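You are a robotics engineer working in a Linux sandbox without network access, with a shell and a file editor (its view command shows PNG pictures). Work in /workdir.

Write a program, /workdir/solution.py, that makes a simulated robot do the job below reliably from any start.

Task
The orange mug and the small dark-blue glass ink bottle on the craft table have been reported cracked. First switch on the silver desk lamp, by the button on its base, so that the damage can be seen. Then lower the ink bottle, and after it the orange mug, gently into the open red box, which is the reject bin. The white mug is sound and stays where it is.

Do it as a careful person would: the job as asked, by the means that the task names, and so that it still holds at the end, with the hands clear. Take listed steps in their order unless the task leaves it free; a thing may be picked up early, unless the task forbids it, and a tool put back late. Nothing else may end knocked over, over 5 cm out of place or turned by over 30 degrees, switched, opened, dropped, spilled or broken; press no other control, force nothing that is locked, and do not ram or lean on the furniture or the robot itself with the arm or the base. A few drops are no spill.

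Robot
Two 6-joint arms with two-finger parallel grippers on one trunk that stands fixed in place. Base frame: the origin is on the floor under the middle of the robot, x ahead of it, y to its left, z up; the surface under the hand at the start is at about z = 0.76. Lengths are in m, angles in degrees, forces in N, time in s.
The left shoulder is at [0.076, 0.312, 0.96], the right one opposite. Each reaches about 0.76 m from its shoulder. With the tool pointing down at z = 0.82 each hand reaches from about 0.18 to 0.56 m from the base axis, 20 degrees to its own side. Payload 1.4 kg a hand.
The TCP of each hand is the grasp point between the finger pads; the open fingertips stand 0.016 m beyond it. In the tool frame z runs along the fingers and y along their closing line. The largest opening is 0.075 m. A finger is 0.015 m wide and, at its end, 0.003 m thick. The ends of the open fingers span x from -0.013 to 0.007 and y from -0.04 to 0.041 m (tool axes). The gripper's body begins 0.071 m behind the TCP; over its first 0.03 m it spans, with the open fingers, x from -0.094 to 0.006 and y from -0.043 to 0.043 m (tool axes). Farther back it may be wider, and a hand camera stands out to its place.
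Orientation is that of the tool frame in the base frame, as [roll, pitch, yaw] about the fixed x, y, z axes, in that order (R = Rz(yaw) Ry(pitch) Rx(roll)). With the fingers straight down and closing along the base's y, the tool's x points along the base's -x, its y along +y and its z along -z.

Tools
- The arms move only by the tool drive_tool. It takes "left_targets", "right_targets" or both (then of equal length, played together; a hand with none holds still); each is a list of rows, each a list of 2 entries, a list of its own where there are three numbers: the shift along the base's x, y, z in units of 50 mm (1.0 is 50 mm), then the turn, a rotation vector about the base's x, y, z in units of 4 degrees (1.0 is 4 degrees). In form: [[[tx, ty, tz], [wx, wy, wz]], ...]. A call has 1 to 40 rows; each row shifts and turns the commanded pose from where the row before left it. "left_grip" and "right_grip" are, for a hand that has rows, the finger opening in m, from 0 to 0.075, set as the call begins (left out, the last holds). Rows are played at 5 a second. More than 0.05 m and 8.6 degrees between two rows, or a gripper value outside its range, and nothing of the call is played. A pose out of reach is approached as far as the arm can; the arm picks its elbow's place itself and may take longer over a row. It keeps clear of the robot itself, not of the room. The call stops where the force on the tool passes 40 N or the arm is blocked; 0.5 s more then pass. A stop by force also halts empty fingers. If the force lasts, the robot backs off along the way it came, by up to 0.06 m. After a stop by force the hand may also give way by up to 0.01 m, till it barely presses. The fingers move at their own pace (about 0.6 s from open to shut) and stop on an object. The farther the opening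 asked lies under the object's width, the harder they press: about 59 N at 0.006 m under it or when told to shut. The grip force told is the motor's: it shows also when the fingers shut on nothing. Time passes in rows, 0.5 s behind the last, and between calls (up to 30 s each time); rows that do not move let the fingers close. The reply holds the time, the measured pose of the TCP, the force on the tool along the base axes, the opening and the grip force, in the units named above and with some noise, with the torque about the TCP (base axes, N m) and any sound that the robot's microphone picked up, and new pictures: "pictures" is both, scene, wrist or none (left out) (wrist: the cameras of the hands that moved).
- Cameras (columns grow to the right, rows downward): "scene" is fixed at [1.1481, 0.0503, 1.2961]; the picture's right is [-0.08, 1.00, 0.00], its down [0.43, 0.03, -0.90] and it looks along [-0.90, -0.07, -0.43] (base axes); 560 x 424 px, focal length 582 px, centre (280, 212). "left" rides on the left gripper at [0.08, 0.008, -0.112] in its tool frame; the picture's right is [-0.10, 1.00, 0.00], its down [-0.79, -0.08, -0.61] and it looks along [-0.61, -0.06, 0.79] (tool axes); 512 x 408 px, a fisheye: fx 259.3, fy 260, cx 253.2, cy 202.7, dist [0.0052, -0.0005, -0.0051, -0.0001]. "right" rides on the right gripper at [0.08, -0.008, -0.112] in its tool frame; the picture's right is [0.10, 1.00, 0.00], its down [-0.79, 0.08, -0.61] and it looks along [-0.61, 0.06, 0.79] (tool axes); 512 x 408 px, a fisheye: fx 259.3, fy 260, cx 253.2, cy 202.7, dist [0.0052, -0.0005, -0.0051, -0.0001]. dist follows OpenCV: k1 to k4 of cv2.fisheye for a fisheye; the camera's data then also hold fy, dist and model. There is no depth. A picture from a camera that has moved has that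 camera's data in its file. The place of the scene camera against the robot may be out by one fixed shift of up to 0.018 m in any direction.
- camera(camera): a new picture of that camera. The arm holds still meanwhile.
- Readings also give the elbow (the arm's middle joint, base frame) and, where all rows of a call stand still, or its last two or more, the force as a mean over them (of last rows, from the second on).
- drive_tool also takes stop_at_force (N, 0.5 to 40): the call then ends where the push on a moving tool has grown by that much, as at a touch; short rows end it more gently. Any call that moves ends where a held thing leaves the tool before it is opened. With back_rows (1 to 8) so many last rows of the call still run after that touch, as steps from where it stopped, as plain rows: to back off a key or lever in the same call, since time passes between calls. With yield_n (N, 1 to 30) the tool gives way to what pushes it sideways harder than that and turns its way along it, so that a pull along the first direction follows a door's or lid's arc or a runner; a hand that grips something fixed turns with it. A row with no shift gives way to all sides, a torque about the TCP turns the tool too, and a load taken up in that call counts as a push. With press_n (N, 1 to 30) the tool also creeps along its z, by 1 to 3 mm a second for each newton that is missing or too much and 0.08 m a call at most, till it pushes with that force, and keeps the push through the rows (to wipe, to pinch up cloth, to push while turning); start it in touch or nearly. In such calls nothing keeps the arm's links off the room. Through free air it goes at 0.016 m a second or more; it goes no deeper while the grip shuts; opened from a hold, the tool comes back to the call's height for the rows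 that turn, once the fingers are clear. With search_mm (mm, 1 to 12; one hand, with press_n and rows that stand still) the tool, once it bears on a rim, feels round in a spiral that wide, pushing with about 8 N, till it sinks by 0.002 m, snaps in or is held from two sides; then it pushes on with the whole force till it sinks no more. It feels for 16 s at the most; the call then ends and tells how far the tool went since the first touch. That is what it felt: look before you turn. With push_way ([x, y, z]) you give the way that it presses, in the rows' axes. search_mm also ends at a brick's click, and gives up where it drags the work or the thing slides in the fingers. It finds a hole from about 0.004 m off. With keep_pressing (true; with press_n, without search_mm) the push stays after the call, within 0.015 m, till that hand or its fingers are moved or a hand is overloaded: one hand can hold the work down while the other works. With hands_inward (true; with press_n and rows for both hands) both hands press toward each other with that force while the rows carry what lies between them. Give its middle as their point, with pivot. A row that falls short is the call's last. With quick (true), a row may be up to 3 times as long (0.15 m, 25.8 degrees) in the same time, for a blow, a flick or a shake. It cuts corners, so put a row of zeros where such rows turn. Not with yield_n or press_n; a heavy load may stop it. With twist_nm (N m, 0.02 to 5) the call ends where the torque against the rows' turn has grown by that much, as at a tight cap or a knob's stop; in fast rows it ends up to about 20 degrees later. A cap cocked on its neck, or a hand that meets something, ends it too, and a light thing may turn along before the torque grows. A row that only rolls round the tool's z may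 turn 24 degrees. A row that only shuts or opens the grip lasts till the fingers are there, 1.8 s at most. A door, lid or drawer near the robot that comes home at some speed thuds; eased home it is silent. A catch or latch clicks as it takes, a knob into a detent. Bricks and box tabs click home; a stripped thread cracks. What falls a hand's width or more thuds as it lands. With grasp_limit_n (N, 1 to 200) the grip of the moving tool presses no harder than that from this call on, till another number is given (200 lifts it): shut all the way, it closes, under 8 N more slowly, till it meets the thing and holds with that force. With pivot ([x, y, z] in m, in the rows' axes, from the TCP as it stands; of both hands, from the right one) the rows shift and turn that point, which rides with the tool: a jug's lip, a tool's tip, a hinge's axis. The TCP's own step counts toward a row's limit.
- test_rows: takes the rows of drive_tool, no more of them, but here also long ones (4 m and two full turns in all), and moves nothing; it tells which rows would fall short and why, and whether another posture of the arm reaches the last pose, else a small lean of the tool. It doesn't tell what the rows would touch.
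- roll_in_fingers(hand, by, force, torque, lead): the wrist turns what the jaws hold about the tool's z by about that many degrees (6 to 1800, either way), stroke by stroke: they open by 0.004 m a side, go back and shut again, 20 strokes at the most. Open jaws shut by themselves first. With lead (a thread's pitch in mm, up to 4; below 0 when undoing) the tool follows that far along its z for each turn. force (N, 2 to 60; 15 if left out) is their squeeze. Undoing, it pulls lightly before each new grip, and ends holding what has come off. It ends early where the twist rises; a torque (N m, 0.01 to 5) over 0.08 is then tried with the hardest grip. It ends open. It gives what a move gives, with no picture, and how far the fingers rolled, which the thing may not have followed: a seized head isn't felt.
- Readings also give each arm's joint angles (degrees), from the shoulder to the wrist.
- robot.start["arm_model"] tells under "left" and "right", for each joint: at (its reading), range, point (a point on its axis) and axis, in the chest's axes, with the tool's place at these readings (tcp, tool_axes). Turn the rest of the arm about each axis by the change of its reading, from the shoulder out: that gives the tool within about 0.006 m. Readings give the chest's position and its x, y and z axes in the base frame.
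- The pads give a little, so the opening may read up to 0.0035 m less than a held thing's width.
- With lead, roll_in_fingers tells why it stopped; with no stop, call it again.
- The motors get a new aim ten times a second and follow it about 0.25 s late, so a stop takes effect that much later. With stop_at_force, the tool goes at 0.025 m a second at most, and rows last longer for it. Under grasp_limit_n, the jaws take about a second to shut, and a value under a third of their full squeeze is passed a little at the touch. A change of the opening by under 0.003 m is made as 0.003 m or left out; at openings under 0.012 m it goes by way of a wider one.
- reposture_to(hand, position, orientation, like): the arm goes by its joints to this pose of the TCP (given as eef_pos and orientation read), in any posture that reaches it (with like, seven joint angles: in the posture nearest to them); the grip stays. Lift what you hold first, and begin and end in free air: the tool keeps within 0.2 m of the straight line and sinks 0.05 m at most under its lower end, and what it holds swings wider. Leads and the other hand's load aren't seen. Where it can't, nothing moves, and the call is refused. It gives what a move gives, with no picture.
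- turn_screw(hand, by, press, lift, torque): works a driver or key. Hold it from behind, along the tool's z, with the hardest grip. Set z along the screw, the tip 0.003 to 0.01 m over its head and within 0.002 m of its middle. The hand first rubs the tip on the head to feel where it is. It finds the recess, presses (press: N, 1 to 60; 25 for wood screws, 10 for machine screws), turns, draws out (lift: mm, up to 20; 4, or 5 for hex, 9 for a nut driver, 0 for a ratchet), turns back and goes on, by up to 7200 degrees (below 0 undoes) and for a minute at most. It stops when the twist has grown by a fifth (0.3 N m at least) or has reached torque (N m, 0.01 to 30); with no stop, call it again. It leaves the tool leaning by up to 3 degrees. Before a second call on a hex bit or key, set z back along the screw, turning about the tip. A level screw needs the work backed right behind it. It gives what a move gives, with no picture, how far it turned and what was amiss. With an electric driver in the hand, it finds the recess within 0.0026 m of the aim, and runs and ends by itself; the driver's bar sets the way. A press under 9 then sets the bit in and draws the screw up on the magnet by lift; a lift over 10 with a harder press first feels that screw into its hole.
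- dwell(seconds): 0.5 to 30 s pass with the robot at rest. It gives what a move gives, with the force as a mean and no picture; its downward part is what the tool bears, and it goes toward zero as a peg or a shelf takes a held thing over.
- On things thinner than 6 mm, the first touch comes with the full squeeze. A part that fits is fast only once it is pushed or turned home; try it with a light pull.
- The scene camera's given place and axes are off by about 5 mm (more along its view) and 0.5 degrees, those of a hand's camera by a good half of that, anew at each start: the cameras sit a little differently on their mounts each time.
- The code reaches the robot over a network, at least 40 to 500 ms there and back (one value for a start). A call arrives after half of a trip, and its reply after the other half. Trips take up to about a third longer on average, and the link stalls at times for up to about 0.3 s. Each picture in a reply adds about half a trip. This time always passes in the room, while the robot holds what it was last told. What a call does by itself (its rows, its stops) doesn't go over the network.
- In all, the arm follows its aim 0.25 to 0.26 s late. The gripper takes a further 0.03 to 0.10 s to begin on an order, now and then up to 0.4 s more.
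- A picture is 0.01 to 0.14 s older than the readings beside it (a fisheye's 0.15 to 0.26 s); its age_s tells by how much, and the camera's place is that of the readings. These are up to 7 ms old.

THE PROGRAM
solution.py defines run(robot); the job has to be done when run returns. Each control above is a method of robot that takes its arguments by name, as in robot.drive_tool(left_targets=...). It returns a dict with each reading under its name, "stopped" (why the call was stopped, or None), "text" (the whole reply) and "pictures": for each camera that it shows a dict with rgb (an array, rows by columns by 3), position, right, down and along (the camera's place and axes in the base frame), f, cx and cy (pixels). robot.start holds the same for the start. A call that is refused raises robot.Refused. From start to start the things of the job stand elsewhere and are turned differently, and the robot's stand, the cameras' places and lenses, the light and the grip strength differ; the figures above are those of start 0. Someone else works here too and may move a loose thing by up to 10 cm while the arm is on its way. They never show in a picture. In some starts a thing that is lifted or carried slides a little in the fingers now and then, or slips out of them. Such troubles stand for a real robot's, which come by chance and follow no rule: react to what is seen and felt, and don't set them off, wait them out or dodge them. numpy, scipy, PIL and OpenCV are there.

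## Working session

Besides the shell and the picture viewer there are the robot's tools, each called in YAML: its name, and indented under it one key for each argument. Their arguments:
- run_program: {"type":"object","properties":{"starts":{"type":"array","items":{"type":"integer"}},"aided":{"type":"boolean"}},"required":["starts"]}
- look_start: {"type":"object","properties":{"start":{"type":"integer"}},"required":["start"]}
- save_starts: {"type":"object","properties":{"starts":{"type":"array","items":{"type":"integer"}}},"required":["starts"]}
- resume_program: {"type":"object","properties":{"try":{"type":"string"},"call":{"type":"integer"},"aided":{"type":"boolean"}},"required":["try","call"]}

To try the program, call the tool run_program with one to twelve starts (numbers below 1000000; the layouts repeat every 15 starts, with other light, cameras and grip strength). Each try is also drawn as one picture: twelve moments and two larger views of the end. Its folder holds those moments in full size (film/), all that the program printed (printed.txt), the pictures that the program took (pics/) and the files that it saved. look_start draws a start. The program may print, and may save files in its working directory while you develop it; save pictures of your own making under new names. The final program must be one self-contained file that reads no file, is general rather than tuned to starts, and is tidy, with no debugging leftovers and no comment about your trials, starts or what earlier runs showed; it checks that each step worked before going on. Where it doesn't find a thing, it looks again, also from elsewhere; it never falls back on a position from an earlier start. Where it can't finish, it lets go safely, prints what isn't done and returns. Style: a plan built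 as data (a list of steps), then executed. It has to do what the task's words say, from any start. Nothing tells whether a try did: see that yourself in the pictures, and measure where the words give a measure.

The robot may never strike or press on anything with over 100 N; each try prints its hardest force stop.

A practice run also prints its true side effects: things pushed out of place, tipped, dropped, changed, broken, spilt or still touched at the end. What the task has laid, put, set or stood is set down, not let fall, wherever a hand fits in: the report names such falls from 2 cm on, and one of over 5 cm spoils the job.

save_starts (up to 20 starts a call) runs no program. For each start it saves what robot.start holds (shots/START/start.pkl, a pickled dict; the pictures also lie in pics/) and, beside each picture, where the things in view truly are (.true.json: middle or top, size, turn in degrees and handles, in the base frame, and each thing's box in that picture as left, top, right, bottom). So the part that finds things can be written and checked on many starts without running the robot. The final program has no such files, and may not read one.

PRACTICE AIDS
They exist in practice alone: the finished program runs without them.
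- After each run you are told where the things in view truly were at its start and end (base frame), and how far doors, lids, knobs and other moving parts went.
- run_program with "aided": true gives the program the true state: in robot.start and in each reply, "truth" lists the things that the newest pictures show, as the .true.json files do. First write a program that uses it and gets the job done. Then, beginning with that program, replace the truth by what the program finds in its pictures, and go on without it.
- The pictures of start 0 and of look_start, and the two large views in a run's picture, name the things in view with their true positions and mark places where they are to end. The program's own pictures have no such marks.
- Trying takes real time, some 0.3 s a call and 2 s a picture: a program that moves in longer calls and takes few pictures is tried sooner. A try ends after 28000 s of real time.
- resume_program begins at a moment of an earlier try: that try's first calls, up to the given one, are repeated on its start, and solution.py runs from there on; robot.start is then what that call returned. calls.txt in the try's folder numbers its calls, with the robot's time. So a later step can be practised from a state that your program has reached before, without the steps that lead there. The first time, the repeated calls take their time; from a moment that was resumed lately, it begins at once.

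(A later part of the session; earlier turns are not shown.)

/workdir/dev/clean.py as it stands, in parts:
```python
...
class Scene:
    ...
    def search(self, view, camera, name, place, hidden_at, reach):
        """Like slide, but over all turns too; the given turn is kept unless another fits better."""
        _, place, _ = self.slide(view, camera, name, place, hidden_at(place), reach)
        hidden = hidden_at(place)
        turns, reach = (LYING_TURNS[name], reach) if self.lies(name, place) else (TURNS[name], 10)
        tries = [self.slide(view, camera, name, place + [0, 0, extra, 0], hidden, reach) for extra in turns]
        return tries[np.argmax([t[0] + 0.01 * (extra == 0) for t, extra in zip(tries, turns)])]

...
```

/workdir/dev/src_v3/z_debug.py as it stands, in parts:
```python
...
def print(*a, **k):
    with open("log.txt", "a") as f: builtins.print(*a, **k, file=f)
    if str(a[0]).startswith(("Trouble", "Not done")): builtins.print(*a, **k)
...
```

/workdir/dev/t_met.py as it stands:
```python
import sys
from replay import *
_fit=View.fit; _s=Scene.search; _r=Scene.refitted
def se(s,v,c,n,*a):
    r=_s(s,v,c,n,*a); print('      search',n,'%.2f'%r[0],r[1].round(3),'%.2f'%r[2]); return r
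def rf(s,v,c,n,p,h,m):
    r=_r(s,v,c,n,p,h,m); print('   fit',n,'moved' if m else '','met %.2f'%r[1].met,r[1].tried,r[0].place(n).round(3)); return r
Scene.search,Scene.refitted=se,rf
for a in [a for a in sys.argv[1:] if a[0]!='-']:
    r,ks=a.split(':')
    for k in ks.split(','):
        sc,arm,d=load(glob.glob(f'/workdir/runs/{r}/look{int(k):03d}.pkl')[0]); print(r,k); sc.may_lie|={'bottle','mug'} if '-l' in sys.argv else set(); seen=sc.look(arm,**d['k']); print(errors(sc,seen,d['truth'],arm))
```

View /workdir/dev/g.png

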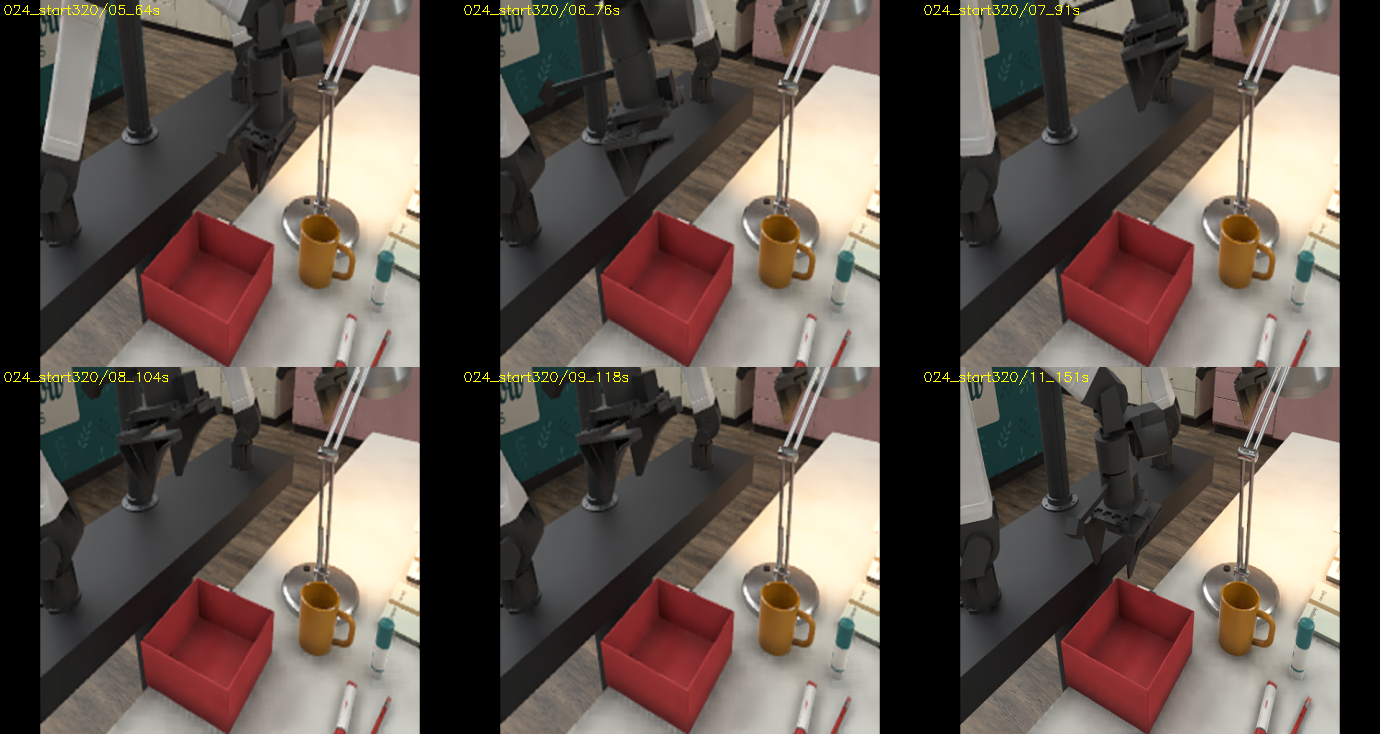

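```bash
cd /workdir/dev; cat replay.py; OMP_NUM_THREADS=1 python3 t_met.py 024_start320:41,55 -l | grep -v box; OMP_NUM_THREADS=1 python3 replay.py 024_start320:41,43,45,53,55,58 -l
```

```text
import sys, pickle, glob, copy, os, numpy as np, cv2
sys.path.insert(0, '/workdir/dev')
from clean import *
import clean
class Cam:
    def __init__(s, pic, side): s.p = {'pictures': {side: pic}, 'text': ''}
    def camera(s, camera): return s.p
def load(path):
    d = pickle.load(open(path, 'rb')); run = os.path.dirname(path)
    files = [f for f in sorted(glob.glob(run + '/pics/*.png')) if not os.path.basename(f).startswith('000_')]
    f = files[d['cam'] - 1]; assert d['arm']['side'] in f, (f, path)
    pic = dict(d['pic'], rgb=cv2.imread(f)[..., ::-1].copy())
    sc = Scene(); fresh = sc.state, sc.spread; sc.__dict__.update(d['scene'])
    if len(sc.state) == 24:
        ix = np.array([k for k in range(28) if k < 12 or k % 4 != 3])
        fresh[0][ix] = sc.state; fresh[1][np.ix_(ix, ix)] = sc.spread; sc.state, sc.spread = fresh
    arm = Arm.__new__(Arm); arm.__dict__.update({a: Pose(*b) if isinstance(b, tuple) and len(b) == 2 else b for a, b in d['arm'].items()})
    arm.robot = Cam(pic, arm.side); arm.__dict__.setdefault('clicks', 0)
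    return sc, arm, d
def errors(sc, seen, P, arm):
    out = {}
    for n in sorted(seen):
        if n != arm.held and n in P:
            e = sc.place(n)[:3] - P[n][:3]; per = {"box": np.pi / 2, "bottle": 1e-9}.get(n, 2 * np.pi)
            out[n] = (round(e[0] * 1000), round(e[1] * 1000), round(((e[2] + per / 2) % per - per / 2) / DEG)) + (('LIES', round(sc.place(n)[2] / DEG)) if sc.lies(n) else ())
        else: out[n] = 'held' if n == arm.held else tuple((sc.place(n) * [1000, 1000, 1 / DEG, 1]).round().astype(int).tolist())
    return out
def overlay(sc, arm, view, reading, seen):
    im = view.rgb.astype(np.uint8)[..., ::-1].copy(); cam = reading.moved(arm.error) @ arm.mount
    for n in SHAPES:
        if n == arm.held: pose = arm.mount.inverse() @ arm.hold
        elif n in sc.known: pose = cam.inverse() @ sc.pose(n)
        else: continue
        for o in view.paint(SHAPES[n], pose)[1]:
            for p in view.project(o)[::2]: cv2.circle(im, tuple(np.round(np.clip(p, -9, 999)).astype(int)), 0, (0, 255, 0) if n in seen else (255, 0, 255), -1)
    m = np.zeros_like(im); m[:] = 200
    for k, c in (('spot', (150, 220, 150)), ('dark', (40, 40, 40)), ('blue', (255, 0, 0)), ('red', (0, 0, 220)), ('orange', (0, 165, 255))):
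        if k in view.masks: m[view.masks[k] > 0.5] = c
    m[view.blind] = m[view.blind] // 2 + 100
    return im, m
if __name__ == '__main__':
    tiles = []; masks = '-n' not in sys.argv
    for a in [a for a in sys.argv[1:] if a[0] != '-']:
        r, ks = a.split(':')
        for k in ks.split(','):
            path = glob.glob(f'/workdir/runs/{r}/look{int(k):03d}.pkl')[0]
            sc, arm, d = load(path); sc.may_lie |= {'bottle', 'mug'} if '-l' in sys.argv else set(); seen = sc.look(arm, **d['k']); print(r, k, errors(sc, seen, d['truth'], arm))
            im, m = overlay(sc, arm, *arm.view(), seen); cv2.putText(im, f'{r} {k}', (5, 400), 0, 0.45, (0, 255, 255))
            tiles += [im, m] if masks else [im]
    cols = 4 if masks else 3
    tiles += [tiles[0] * 0] * (-len(tiles) % cols)
    cv2.imwrite('/workdir/dev/g.png', np.vstack([np.hstack(tiles[i:i + cols]) for i in range(0, len(tiles), cols)]))
024_start320 41
      search mug 0.92 [ 0.444 -0.012  0.008  0.   ] 0.55
   fit mug  met 0.82 44 [ 0.442 -0.015  0.     0.   ]
      search mug 0.92 [ 0.443 -0.013  0.008  0.   ] 0.56
      search mug 0.87 [ 0.453 -0.007  0.532  1.   ] 0.57
      search bottle 0.70 [ 0.177 -0.116  0.066  0.   ] 0.80
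   fit bottle moved met 0.18 45 [ 0.181 -0.117  0.119  0.   ]
      search bottle 0.64 [ 0.203 -0.174 -2.814  1.   ] 0.77
   fit bottle moved met 0.17 59 [ 0.21  -0.169 -2.875  1.   ]
024_start320 55
      search mug 0.92 [ 0.449 -0.006 -0.001  0.   ] 0.87
   fit mug  met 0.77 74 [ 0.443 -0.011  0.     0.   ]
   fit mug moved met 0.79 73 [ 0.447 -0.008  0.     0.   ]
      search mug 0.91 [ 0.452 -0.004 -0.001  0.   ] 0.88
   fit mug  met 0.78 74 [ 0.443 -0.011  0.     0.   ]
   fit mug moved met 0.74 74 [ 0.447 -0.008  0.     0.   ]
      search mug 0.85 [0.482 0.013 0.523 1.   ] 0.95
   fit mug moved met 0.47 68 [0.478 0.01  0.455 1.   ]
      search bottle 0.67 [ 0.236 -0.025 -3.064  1.   ] 0.71
   fit bottle moved met 0.28 47 [ 0.237 -0.025 -3.124  1.   ]
      search bottle 0.63 [ 0.215 -0.04  -3.064  0.   ] 0.91
   fit bottle moved met 0.08 61 [ 0.216 -0.038 -3.076  0.   ]
      search bottle 0.66 [ 0.236 -0.026 -3.064  1.   ] 0.70
   fit bottle moved met 0.29 49 [ 0.237 -0.023 -3.115  1.   ]
024_start320 41 {'box': (1, 8, -1), 'mug': (3, 5, 0)}
024_start320 43 {'box': (2, 7, -1), 'mug': (3, 6, 0)}
024_start320 45 {'box': (3, 7, 0), 'mug': (4, 7, 0)}
024_start320 53 {'bottle': (0, 5, 0, 'LIES', -175), 'box': (4, 7, 0), 'mug': (3, 9, 0)}
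024_start320 55 {'box': (3, 7, 0), 'mug': (4, 9, 0)}
024_start320 58 {'bottle': (0, 6, 0, 'LIES', -175), 'box': (4, 6, 0), 'mug': (3, 9, 0)}
```

View /workdir/dev/g.png

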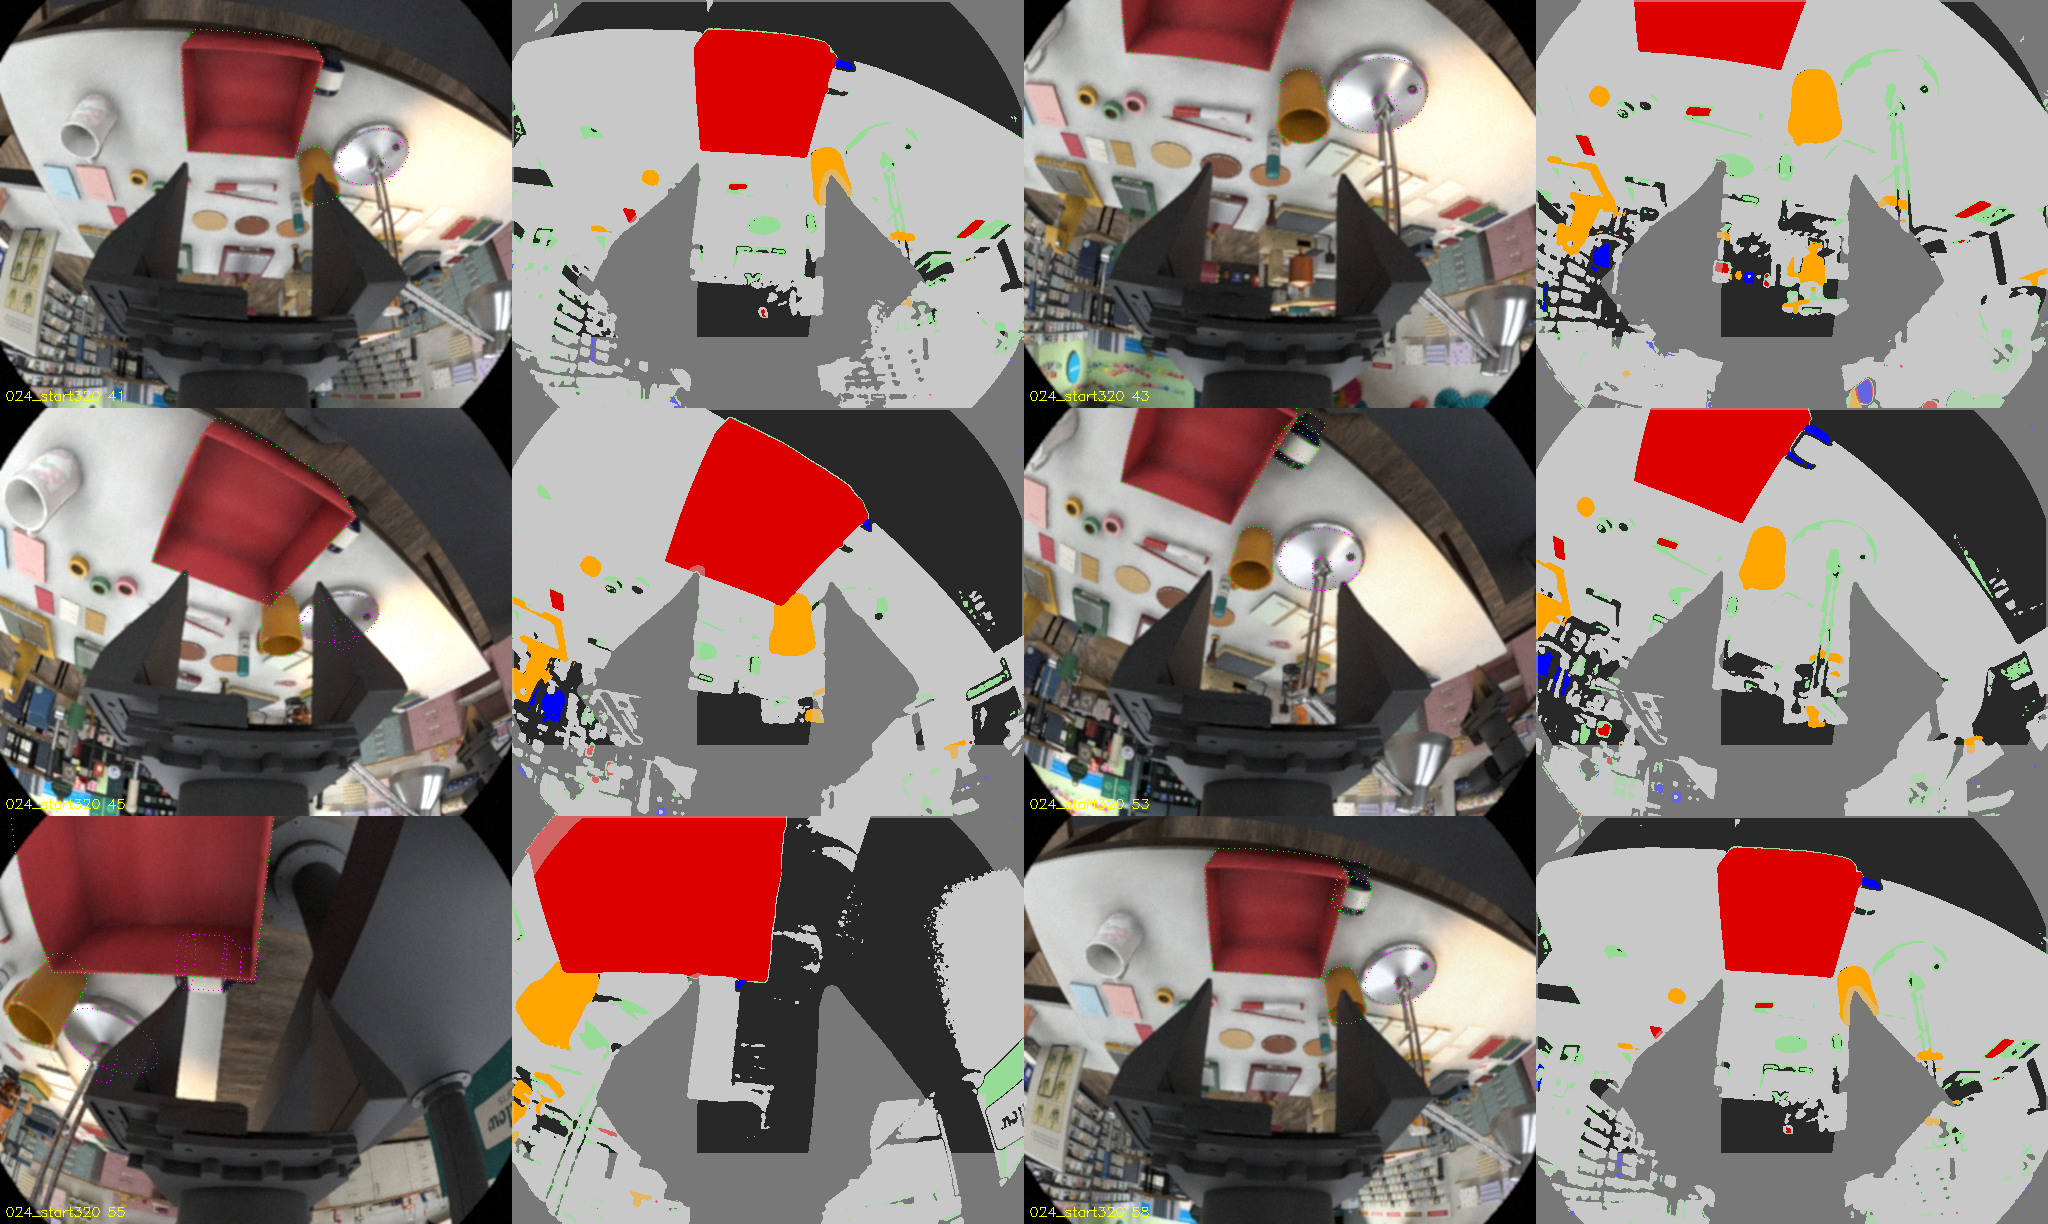

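```bash
cd /workdir; sed -n '/SABOTAGE/,$p' runs/024_start319/log.txt | cut -c1-200 | sed -n '7,62p' | sed 's/ sq [0-9.]* F \[[^]]*\]//; s/ sag \[[^]]*\]//'; echo; sed -n '/SABOTAGE/,$p' runs/024_start321/log.txt | grep -v "^#[0-9]* t=" | cut -c1-190 | head -24
```

```text
#72 t=123.3 r _drop<_lift<take at [0.557 0.046 1.017] off [10.3  6.9 73.4] 6.9deg gap 0.0 q3 19  ?
Trouble (lower the orange mug into the red box): the mug slipped out of the fingers
#73 t=127.7 r move<travel<look_from at [ 0.23  -0.191  1.044] off [ 0.2 -0.5 -5.9] 0.6deg gap 0.075 q3 102  
#74   LOOK r err [-1.2 -0.9  3.1] [ 1. -4.  3.] bottle(9,-4,0) box(9,-4,1) TRULYMOVED mug [  42. -103.] 16deg 0.4s
#75 t=130.9 r move<travel<look_from at [ 0.33  -0.079  1.026] off [ 0.1  1.1 -3.6] 0.2deg gap 0.075 q3 89  
#76   LOOK r err [-1.8 -0.6  3.4] [ 3. -6.  2.] bottle(10,-5,-0) box(9,-4,1) mug(-6,-6,-87)TILT89.0LIES[576. -29. -71.] 0.5s
      plan [ 0.576 -0.034  0.801] heading 109 lean 19 room 3 0.1s
      plan [ 0.576 -0.034  0.801] heading 109 lean 19 room 3 0.1s
#77 t=137.1 r move<travel<home_in at [ 0.515 -0.063  0.896] off [ 0.2 -1.6 -1.3] 0.6deg gap 0.075 q3 68  
#78   LOOK r err [-0.8 -0.5  3.4] [ 8.  1. -1.] bottle(9,-4,0) box(10,-4,1) mug(-8,-8,-88)TILT89.0LIES[574. -31. -72.] 0.6s
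      plan [ 0.57  -0.025  0.8  ] heading -72 lean 25 room 3 0.1s
#80 t=147.8 r move<travel<home_in at [ 0.511 -0.056  0.895] off [ 1.7 -2.8 -0.9] 0.7deg gap 0.075 q3 65  
#81   LOOK r err [-1.4  0.4  3.1] [ 4. -1. -0.] bottle(9,-4,0) box(10,-3,1) mug(-7,-9,-88)TILT89.0LIES[575. -32. -72.] 1.0s
      plan [ 0.571 -0.026  0.8  ] heading -72 lean 27 room 3 0.1s
#82 t=152.0 r move<settle<home_in at [ 0.557 -0.031  0.853] off [0.7 0.4 0.4] 0.2deg gap 0.075 q3 39  
#83   LOOK r err [-2.   1.   3.2] [ 4. -2. -4.] bottle(10,-5,-0) box(10,-3,1) mug(-8,-8,-88)TILT89.0LIES[574. -31. -72.] 1.2s
      plan [ 0.57  -0.025  0.8  ] heading -72 lean 27 room 3 0.1s
#84 t=155.5 r move<descend<_descend at [ 0.564 -0.029  0.822] off [ 0.1 -0.7 -2.2] 0.2deg gap 0.075 q3 40  
#85 t=157.4 r move<descend<_descend at [ 0.571 -0.024  0.801] off [0.8 1.6 1.5] 0.8deg gap 0.075 q3 39  
#86   LOOK r err [-2.1  1.2  3.2] [ 4. -2. -5.] bottle(10,-5,0) box(10,-4,0) mug(-8,-8,-88)TILT89.0LIES[574. -31. -72.] 0.8s
#87 t=160.7 r grip<_g<take at [ 0.572 -0.023  0.8  ]  gap 0.0689 q3 37  
#88 t=163.2 r move<rise<lift at [ 0.555 -0.032  0.829] off [ -8.6  -4.7 -20.6] 3.2deg gap 0.0689 q3 37 foot 28.3 
#89 t=165.7 r move<rise<lift at [ 0.544 -0.038  0.877] off [-1.9 -1.1 -1.9] 0.2deg gap 0.0689 q3 35 foot 76.4 
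#90 t=167.9 r move<rise<lift at [ 0.531 -0.045  0.909] off [-0.  -0.3 -1.4] 0.6deg gap 0.0689 q3 36 foot 108.3 
#91   LOOK r err [-1.8  1.6  2.9] [ 5. -1. -3.] bottle(10,-5,-0) box(10,-3,1) HELD mug [-21.  38.  55.] tilt 89/89.0 in tool [38. -0. -7.] 0.7s
      plan [ 0.487 -0.125  0.804] heading 44 lean 26 room 2 0.4s
#93 t=179.0 r move<travel<home_in at [ 0.465 -0.14   0.931] off [ 6.2 -3.5  7.1] 1.5deg gap 0.0689 q3 77 foot 130.3 
#94   LOOK r err [-1.5  1.2  2.9] [ 4. -1. -0.] box(-5,-7,1) HELD mug [-18. -45.  54.] tilt 89/87.0 in tool [38. -0. -7.] 0.3s
      plan [ 0.461 -0.138  0.804] heading 44 lean 26 room 5 0.4s
#95 t=181.7 r move<travel<home_in at [ 0.439 -0.151  0.927] off [ 5.4 -2.3  2.2] 1.4deg gap 0.0689 q3 86 foot 125.4 
#96   LOOK r err [-1.3  0.7  2.9] [ 4. -1.  1.] bottle(0,-2,-0) box(-5,-6,1) HELD mug [-18. -45.  56.] tilt 89/88.0 in tool [38. -0. -7.] 0.5s
      plan [ 0.472 -0.127  0.804] heading 44 lean 26 room 2 0.4s
#97 t=185.2 r move<settle<home_in at [ 0.476 -0.129  0.905] off [ 4.  -1.2  5.4] 1.2deg gap 0.0689 q3 74 foot 103.4 
#98 t=186.7 r move<settle<home_in at [ 0.475 -0.127  0.9  ] off [3.3 0.4 1.1] 0.6deg gap 0.0689 q3 74 foot 99.3 
#99   LOOK r err [-1.   0.4  3.1] [ 3. -3. -0.] box(-4,-5,1) HELD mug [-19. -46.  55.] tilt 90/88.0 in tool [38. -0. -7.] 0.3s
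      plan [ 0.473 -0.127  0.804] heading 44 lean 28 room 2 0.4s
#100 t=189.6 r move<descend<_descend at [ 0.479 -0.128  0.88 ] off [ 4.9 -0.5  6.2] 0.8deg gap 0.0689 q3 76 foot 78.5 
#101 t=191.7 r move<descend<_descend at [ 0.477 -0.126  0.867] off [ 4.2  1.5 19.2] 1.8deg gap 0.0682 q3 78 foot 65.0 
Trouble (lower the orange mug into the red box): something is in the way of the right hand
#102 t=194.2 r move<rise<lift at [ 0.478 -0.126  0.904] off [ 0.8 -0.6 -8.3] 0.9deg gap 0.0682 q3 71 foot 102.2 
#103   LOOK r err [-0.8  0.2  3. ] [ 2. -4. -1.] box(-5,-5,1) HELD mug [-25. -45.  40.] tilt 73/70.0 in tool [40.  0.  6.] 0.2s
#104 t=196.6 r move<rise<lift at [ 0.477 -0.128  0.918] off [-0.1 -0.7 -4. ] 0.5deg gap 0.0682 q3 68 foot 106.1 
      plan [ 0.474 -0.125  0.805] heading 45 lean 20 room 1 0.4s
#105 t=199.5 r move<travel<home_in at [ 0.451 -0.137  0.924] off [ 3.9  0.3 -0.8] 1.7deg gap 0.0682 q3 46 foot 121.5 
#106   LOOK r err [-0.7 -0.5  3.1] [ 2. -3.  0.] bottle(-3,-3,0) box(-3,-3,0) HELD mug [-21. -46.  53.] tilt 88/86.0 in tool [40.  0.  5.] 0.4s
      plan [ 0.477 -0.124  0.805] heading 44 lean 20 room 1 0.4s
#107 t=201.9 r move<settle<home_in at [ 0.461 -0.13   0.917] off [-15.8  -5.9  16.9] 2.6deg gap 0.0682 q3 41 foot 113.6 hand out of reach right hand 
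#108 t=203.0 r move<travel<home_in at [ 0.454 -0.13   0.92 ] off [ 5.   5.3 -5.1] 1.7deg gap 0.0682 q3 43 foot 117.0 hand out of reach right hand out of
#109   LOOK r err [-0.5 -0.8  3. ] [ 1. -2. -0.] bottle(-2,-3,-0) box(-2,-3,0) HELD mug [-22. -47.  53.] tilt 88/86.0 in tool [40.  1.  5.] 0.4s
      plan [ 0.477 -0.124  0.805] heading 44 lean 19 room 1 0.4s
#110 t=205.4 r move<settle<home_in at [ 0.457 -0.126  0.93 ] off [-20.4  -2.6  29.4] 3.6deg gap 0.0682 q3 42 foot 125.3 hand out of reach right hand o
#111 t=206.6 r move<travel<home_in at [ 0.458 -0.128  0.933] off [8.7 7.8 7.9] 4.1deg gap 0.0682 q3 42 foot 128.5 hand out of reach right hand out of re
#112   LOOK r err [-0.3 -0.8  3. ] [ 1. -2.  0.] bottle(-2,-3,0) box(-3,-4,-0) HELD mug [-21. -47.  53.] tilt 86/84.0 in tool [40.  0.  5.] 0.3s
      plan [ 0.477 -0.124  0.805] heading 44 lean 20 room 1 0.4s
#113 t=208.9 r move<settle<home_in at [ 0.46  -0.126  0.938] off [-17.5  -1.7  37.5] 4.9deg gap 0.0682 q3 41 foot 132.6 hand out of reach right hand o
#114 t=210.4 r move<travel<home_in at [ 0.454 -0.13   0.932] off [4.7 5.6 6.5] 3.4deg gap 0.0682 q3 44 foot 127.5 hand out of reach right hand out of r

SABOTAGE drop mug tilt [-8.  3.  0.] height 0.101
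Trouble (lower the orange mug into the red box): the mug slipped out of the fingers
#69   LOOK r err [ 0.4 -2.8  0.7] [ 8. -3. -7.] bottle(77,2,-0) box(85,15,-1) mug(102,22,162)TILT34.0 TRULYMOVED mug [-37. -32.] 5deg 0.7s
      plan [ 0.62  -0.054  0.833] heading 29 lean 40 room 15 0.1s
      plan [ 0.62  -0.054  0.833] heading 29 lean 40 room 15 0.1s
#71   LOOK r err [ 0.4 -2.8  0.7] [ 8. -3. -7.] 0.3s
Trouble (lower the orange mug into the red box): the mug is not where it was
#73   LOOK r err [ 1.4 -3.8  0.6] [ 4. -5.  6.] bottle(14,-19,-0) box(11,-18,0) mug(42,-10,9)TILT34.0LIES[544. -62. 374.] 0.5s
      plan [ 0.537 -0.063  0.8  ] heading 14 lean 25 room 21 0.1s
      plan [ 0.537 -0.063  0.8  ] heading 14 lean 25 room 21 0.1s
#75   LOOK r err [ 1.1 -3.8  1.3] [ 7. -7.  4.] bottle(13,-17,0) box(12,-17,1) mug(12,-16,44)TILT34.0 0.6s
Trouble (lower the orange mug into the red box): the mug is another way up than it seemed
#77   LOOK r err [ 1.3 -3.8  1.4] [ 5. -6.  4.] bottle(14,-16,0) box(12,-16,1) mug(12,-15,43)TILT34.0 0.4s
      plan [ 0.532 -0.091  0.835] heading 49 lean 20 room 19 0.0s
      plan [ 0.532 -0.091  0.835] heading 49 lean 20 room 19 0.0s
#79   LOOK r err [ 1.4 -4.   1.7] [14. -5. -4.] box(11,-16,1) mug(22,-3,45)TILT34.0LIES[524. -54.  50.] 0.4s
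Trouble (lower the orange mug into the red box): the mug is another way up than it seemed
#81   LOOK r err [ 1.4 -3.9  1.7] [ 4. -6.  3.] bottle(14,-16,-0) box(12,-15,1) mug(32,-9,11)TILT34.0LIES[534. -60.  16.] 0.5s
      plan [ 0.528 -0.061  0.8  ] heading 16 lean 23 room 21 0.1s
      plan [ 0.528 -0.061  0.8  ] heading 16 lean 23 room 21 0.1s
#83   LOOK r err [ 1.  -3.8  1.4] [ 8. -5.  2.] bottle(15,-15,-0) box(13,-15,1) mug(26,-10,12)TILT34.0LIES[528. -62.  17.] 0.7s
      plan [ 0.522 -0.063  0.8  ] heading 17 lean 21 room 21 0.1s
#86   LOOK r err [ 1.  -3.9  1.7] [ 8. -6.  2.] bottle(15,-14,-0) box(13,-15,1) mug(11,-14,51)TILT34.0 0.9s
Trouble (lower the orange mug into the red box): the mug is another way up than it seemed
```

```bash
cd /workdir; python3 - <<'E'
import re,glob,numpy as np
G={'bottle':[], 'mug':[]}
for f in sorted(glob.glob('runs/01[3-9]*/log.txt')+glob.glob('runs/02*/log.txt')):
    cur=None
    for l in open(f):
        m=re.search(r'grip<_g<take at \[(.*?)\] +gap ([\d.]+)',l)
        if m:
            g=float(m[2]); cur=dict(f=f.split('/')[1],g=g,gaps=[],holds=[],z=float(m[1].split()[2])); G['bottle' if .04<g<.06 else 'mug'].append(cur); continue
        if 'SABOTAGE drop' in l or 'grip<_g<set_down' in l or 'slipped' in l: cur=None
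        if cur:
            m=re.search(r' r \S+ at .* gap ([\d.]+)',l)
            if m and 'report_slip' not in l and not l.rstrip().endswith('?'): cur['gaps'].append(float(m[1]))
            m=re.search(r'HELD \w+ .*in tool \[(.*?)\]',l)
            if m: cur['holds'].append(np.array(m[1].split(),float))
for n,R in G.items():
    d=[(min(r['gaps'])-r['g'],max(r['gaps'])-r['g']) for r in R if r['gaps']]
    print(n,len(R),'gap change mm',(np.percentile(d,[0,2,10,50,90,100],axis=0)*1000).round(1).T.tolist())
    print(' first hold length',sorted(int(np.linalg.norm(r['holds'][0])) for r in R if r['holds']))
    for r in R:
        if len(r['holds'])>1 and np.abs(np.array(r['holds'])-r['holds'][0]).max()>6: print('  ',r['f'],[h.tolist() for h in r['holds']][:5])
E
grep -B4 -A4 "slipped" runs/024_start315/log.txt | cut -c1-220 | tail -9
```

```text
bottle 69 gap change mm [[-35.4, -24.8, -0.7, 0.0, 0.0, 0.0], [-35.4, -24.8, -0.2, 0.0, 0.0, 0.0]]
 first hold length [28, 28, 29, 29, 29, 29, 29, 29, 30, 30, 30, 30, 30, 30, 30, 30, 30, 31, 31, 31, 31, 31, 31, 31, 31, 31, 31, 31, 31, 31, 31, 31, 31, 31, 31, 31, 31, 32, 32, 32, 32, 32, 32, 32, 32, 33, 33, 33, 33, 33, 33, 34, 34, 34, 34, 34, 55]
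   013_start107 [[1.0, -0.0, 31.0], [4.0, 0.0, 41.0], [4.0, 0.0, 41.0], [4.0, 0.0, 41.0]]
   023_start203 [[2.0, 0.0, 31.0], [3.0, 0.0, 38.0], [3.0, 0.0, 38.0], [4.0, 0.0, 38.0]]
mug 69 gap change mm [[-3.7, -2.9, -0.8, 0.0, 0.0, 0.0], [-3.7, -2.9, -0.3, 0.0, 0.0, 0.1]]
 first hold length [38, 42, 42, 51, 52, 75, 76, 76, 77, 77, 78, 78, 78, 78, 78, 78, 79, 79, 79, 79, 79, 79, 79, 79, 79, 79, 79, 79, 79, 80, 80, 80, 80, 80, 80, 80, 80, 81, 81, 81, 81, 81, 82, 82, 82, 82, 82, 82, 82, 82, 83, 85, 85, 111]
   024_start319 [[38.0, -0.0, -7.0], [38.0, -0.0, -7.0], [38.0, -0.0, -7.0], [38.0, -0.0, -7.0], [40.0, 0.0, 6.0]]
#85 t=164.0 r move<rise<lift at [ 0.51  -0.003  0.865] off [ -4.2  -4.9 -15.9] 2.3deg gap 0.0046 sq 58.7 F [-1.9, -1.9, -3.4] q3 44 sag [ 0.2 -0.7  0.4] foot 32.2 
#86 t=166.7 r move<rise<lift at [ 0.499 -0.011  0.902] off [ -2.7  -2.4 -12.9] 1.4deg gap 0.0046 sq 59.3 F [1.5, 0.5, -4.9] q3 39 sag [ 0.2 -1.9  0.5] foot 68.5 
#88 t=170.8 r report_slip<drive<_d at [ 0.486 -0.018  0.946]  gap 0.0 sq 44.9 F [-0.6, -1.5, -0.6] q3 38 sag [ 0.1 -3.3  1.2]  
#88 t=170.8 r move<rise<lift at [ 0.486 -0.018  0.946] off [0.2 1.  5.6] 0.8deg gap 0.0 sq 44.9 F [-0.6, -1.5, -0.6] q3 38 sag [ 0.2 -0.7  0.4]  ?
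Trouble (lower the orange mug into the red box): the mug slipped out of the fingers
#89 t=174.7 r move<travel<look_from at [ 0.231 -0.191  1.052] off [ 0.5 -1.4  1.8] 0.6deg gap 0.0745 sq 0.0 F [1.1, 0.1, 1.5] q3 100 sag [ 0.2 -0.7  0.4]  
#90   LOOK r err [ 3.  -2.   3.2] [1. 3. 4.] bottle(6,9,0) box(6,12,3) TRULYMOVED box [  0. -17.] -2deg TRULYMOVED mug [-15. -56.] 260deg TRULYMOVED bottle [  1. -10.] -1deg 0.4s
#91 t=178.3 r move<travel<look_from at [ 0.331 -0.079  1.031] off [0.7 1.3 0.9] 0.6deg gap 0.0745 sq 0.0 F [-2.1, -2.3, -2.7] q3 85 sag [ 0.2 -0.6  0.2]  
#92   LOOK r err [ 2.7 -1.7  2.7] [-5. 11.  5.] bottle(5,10,0) box(6,12,2) mug(1,13,4) 0.5s
```

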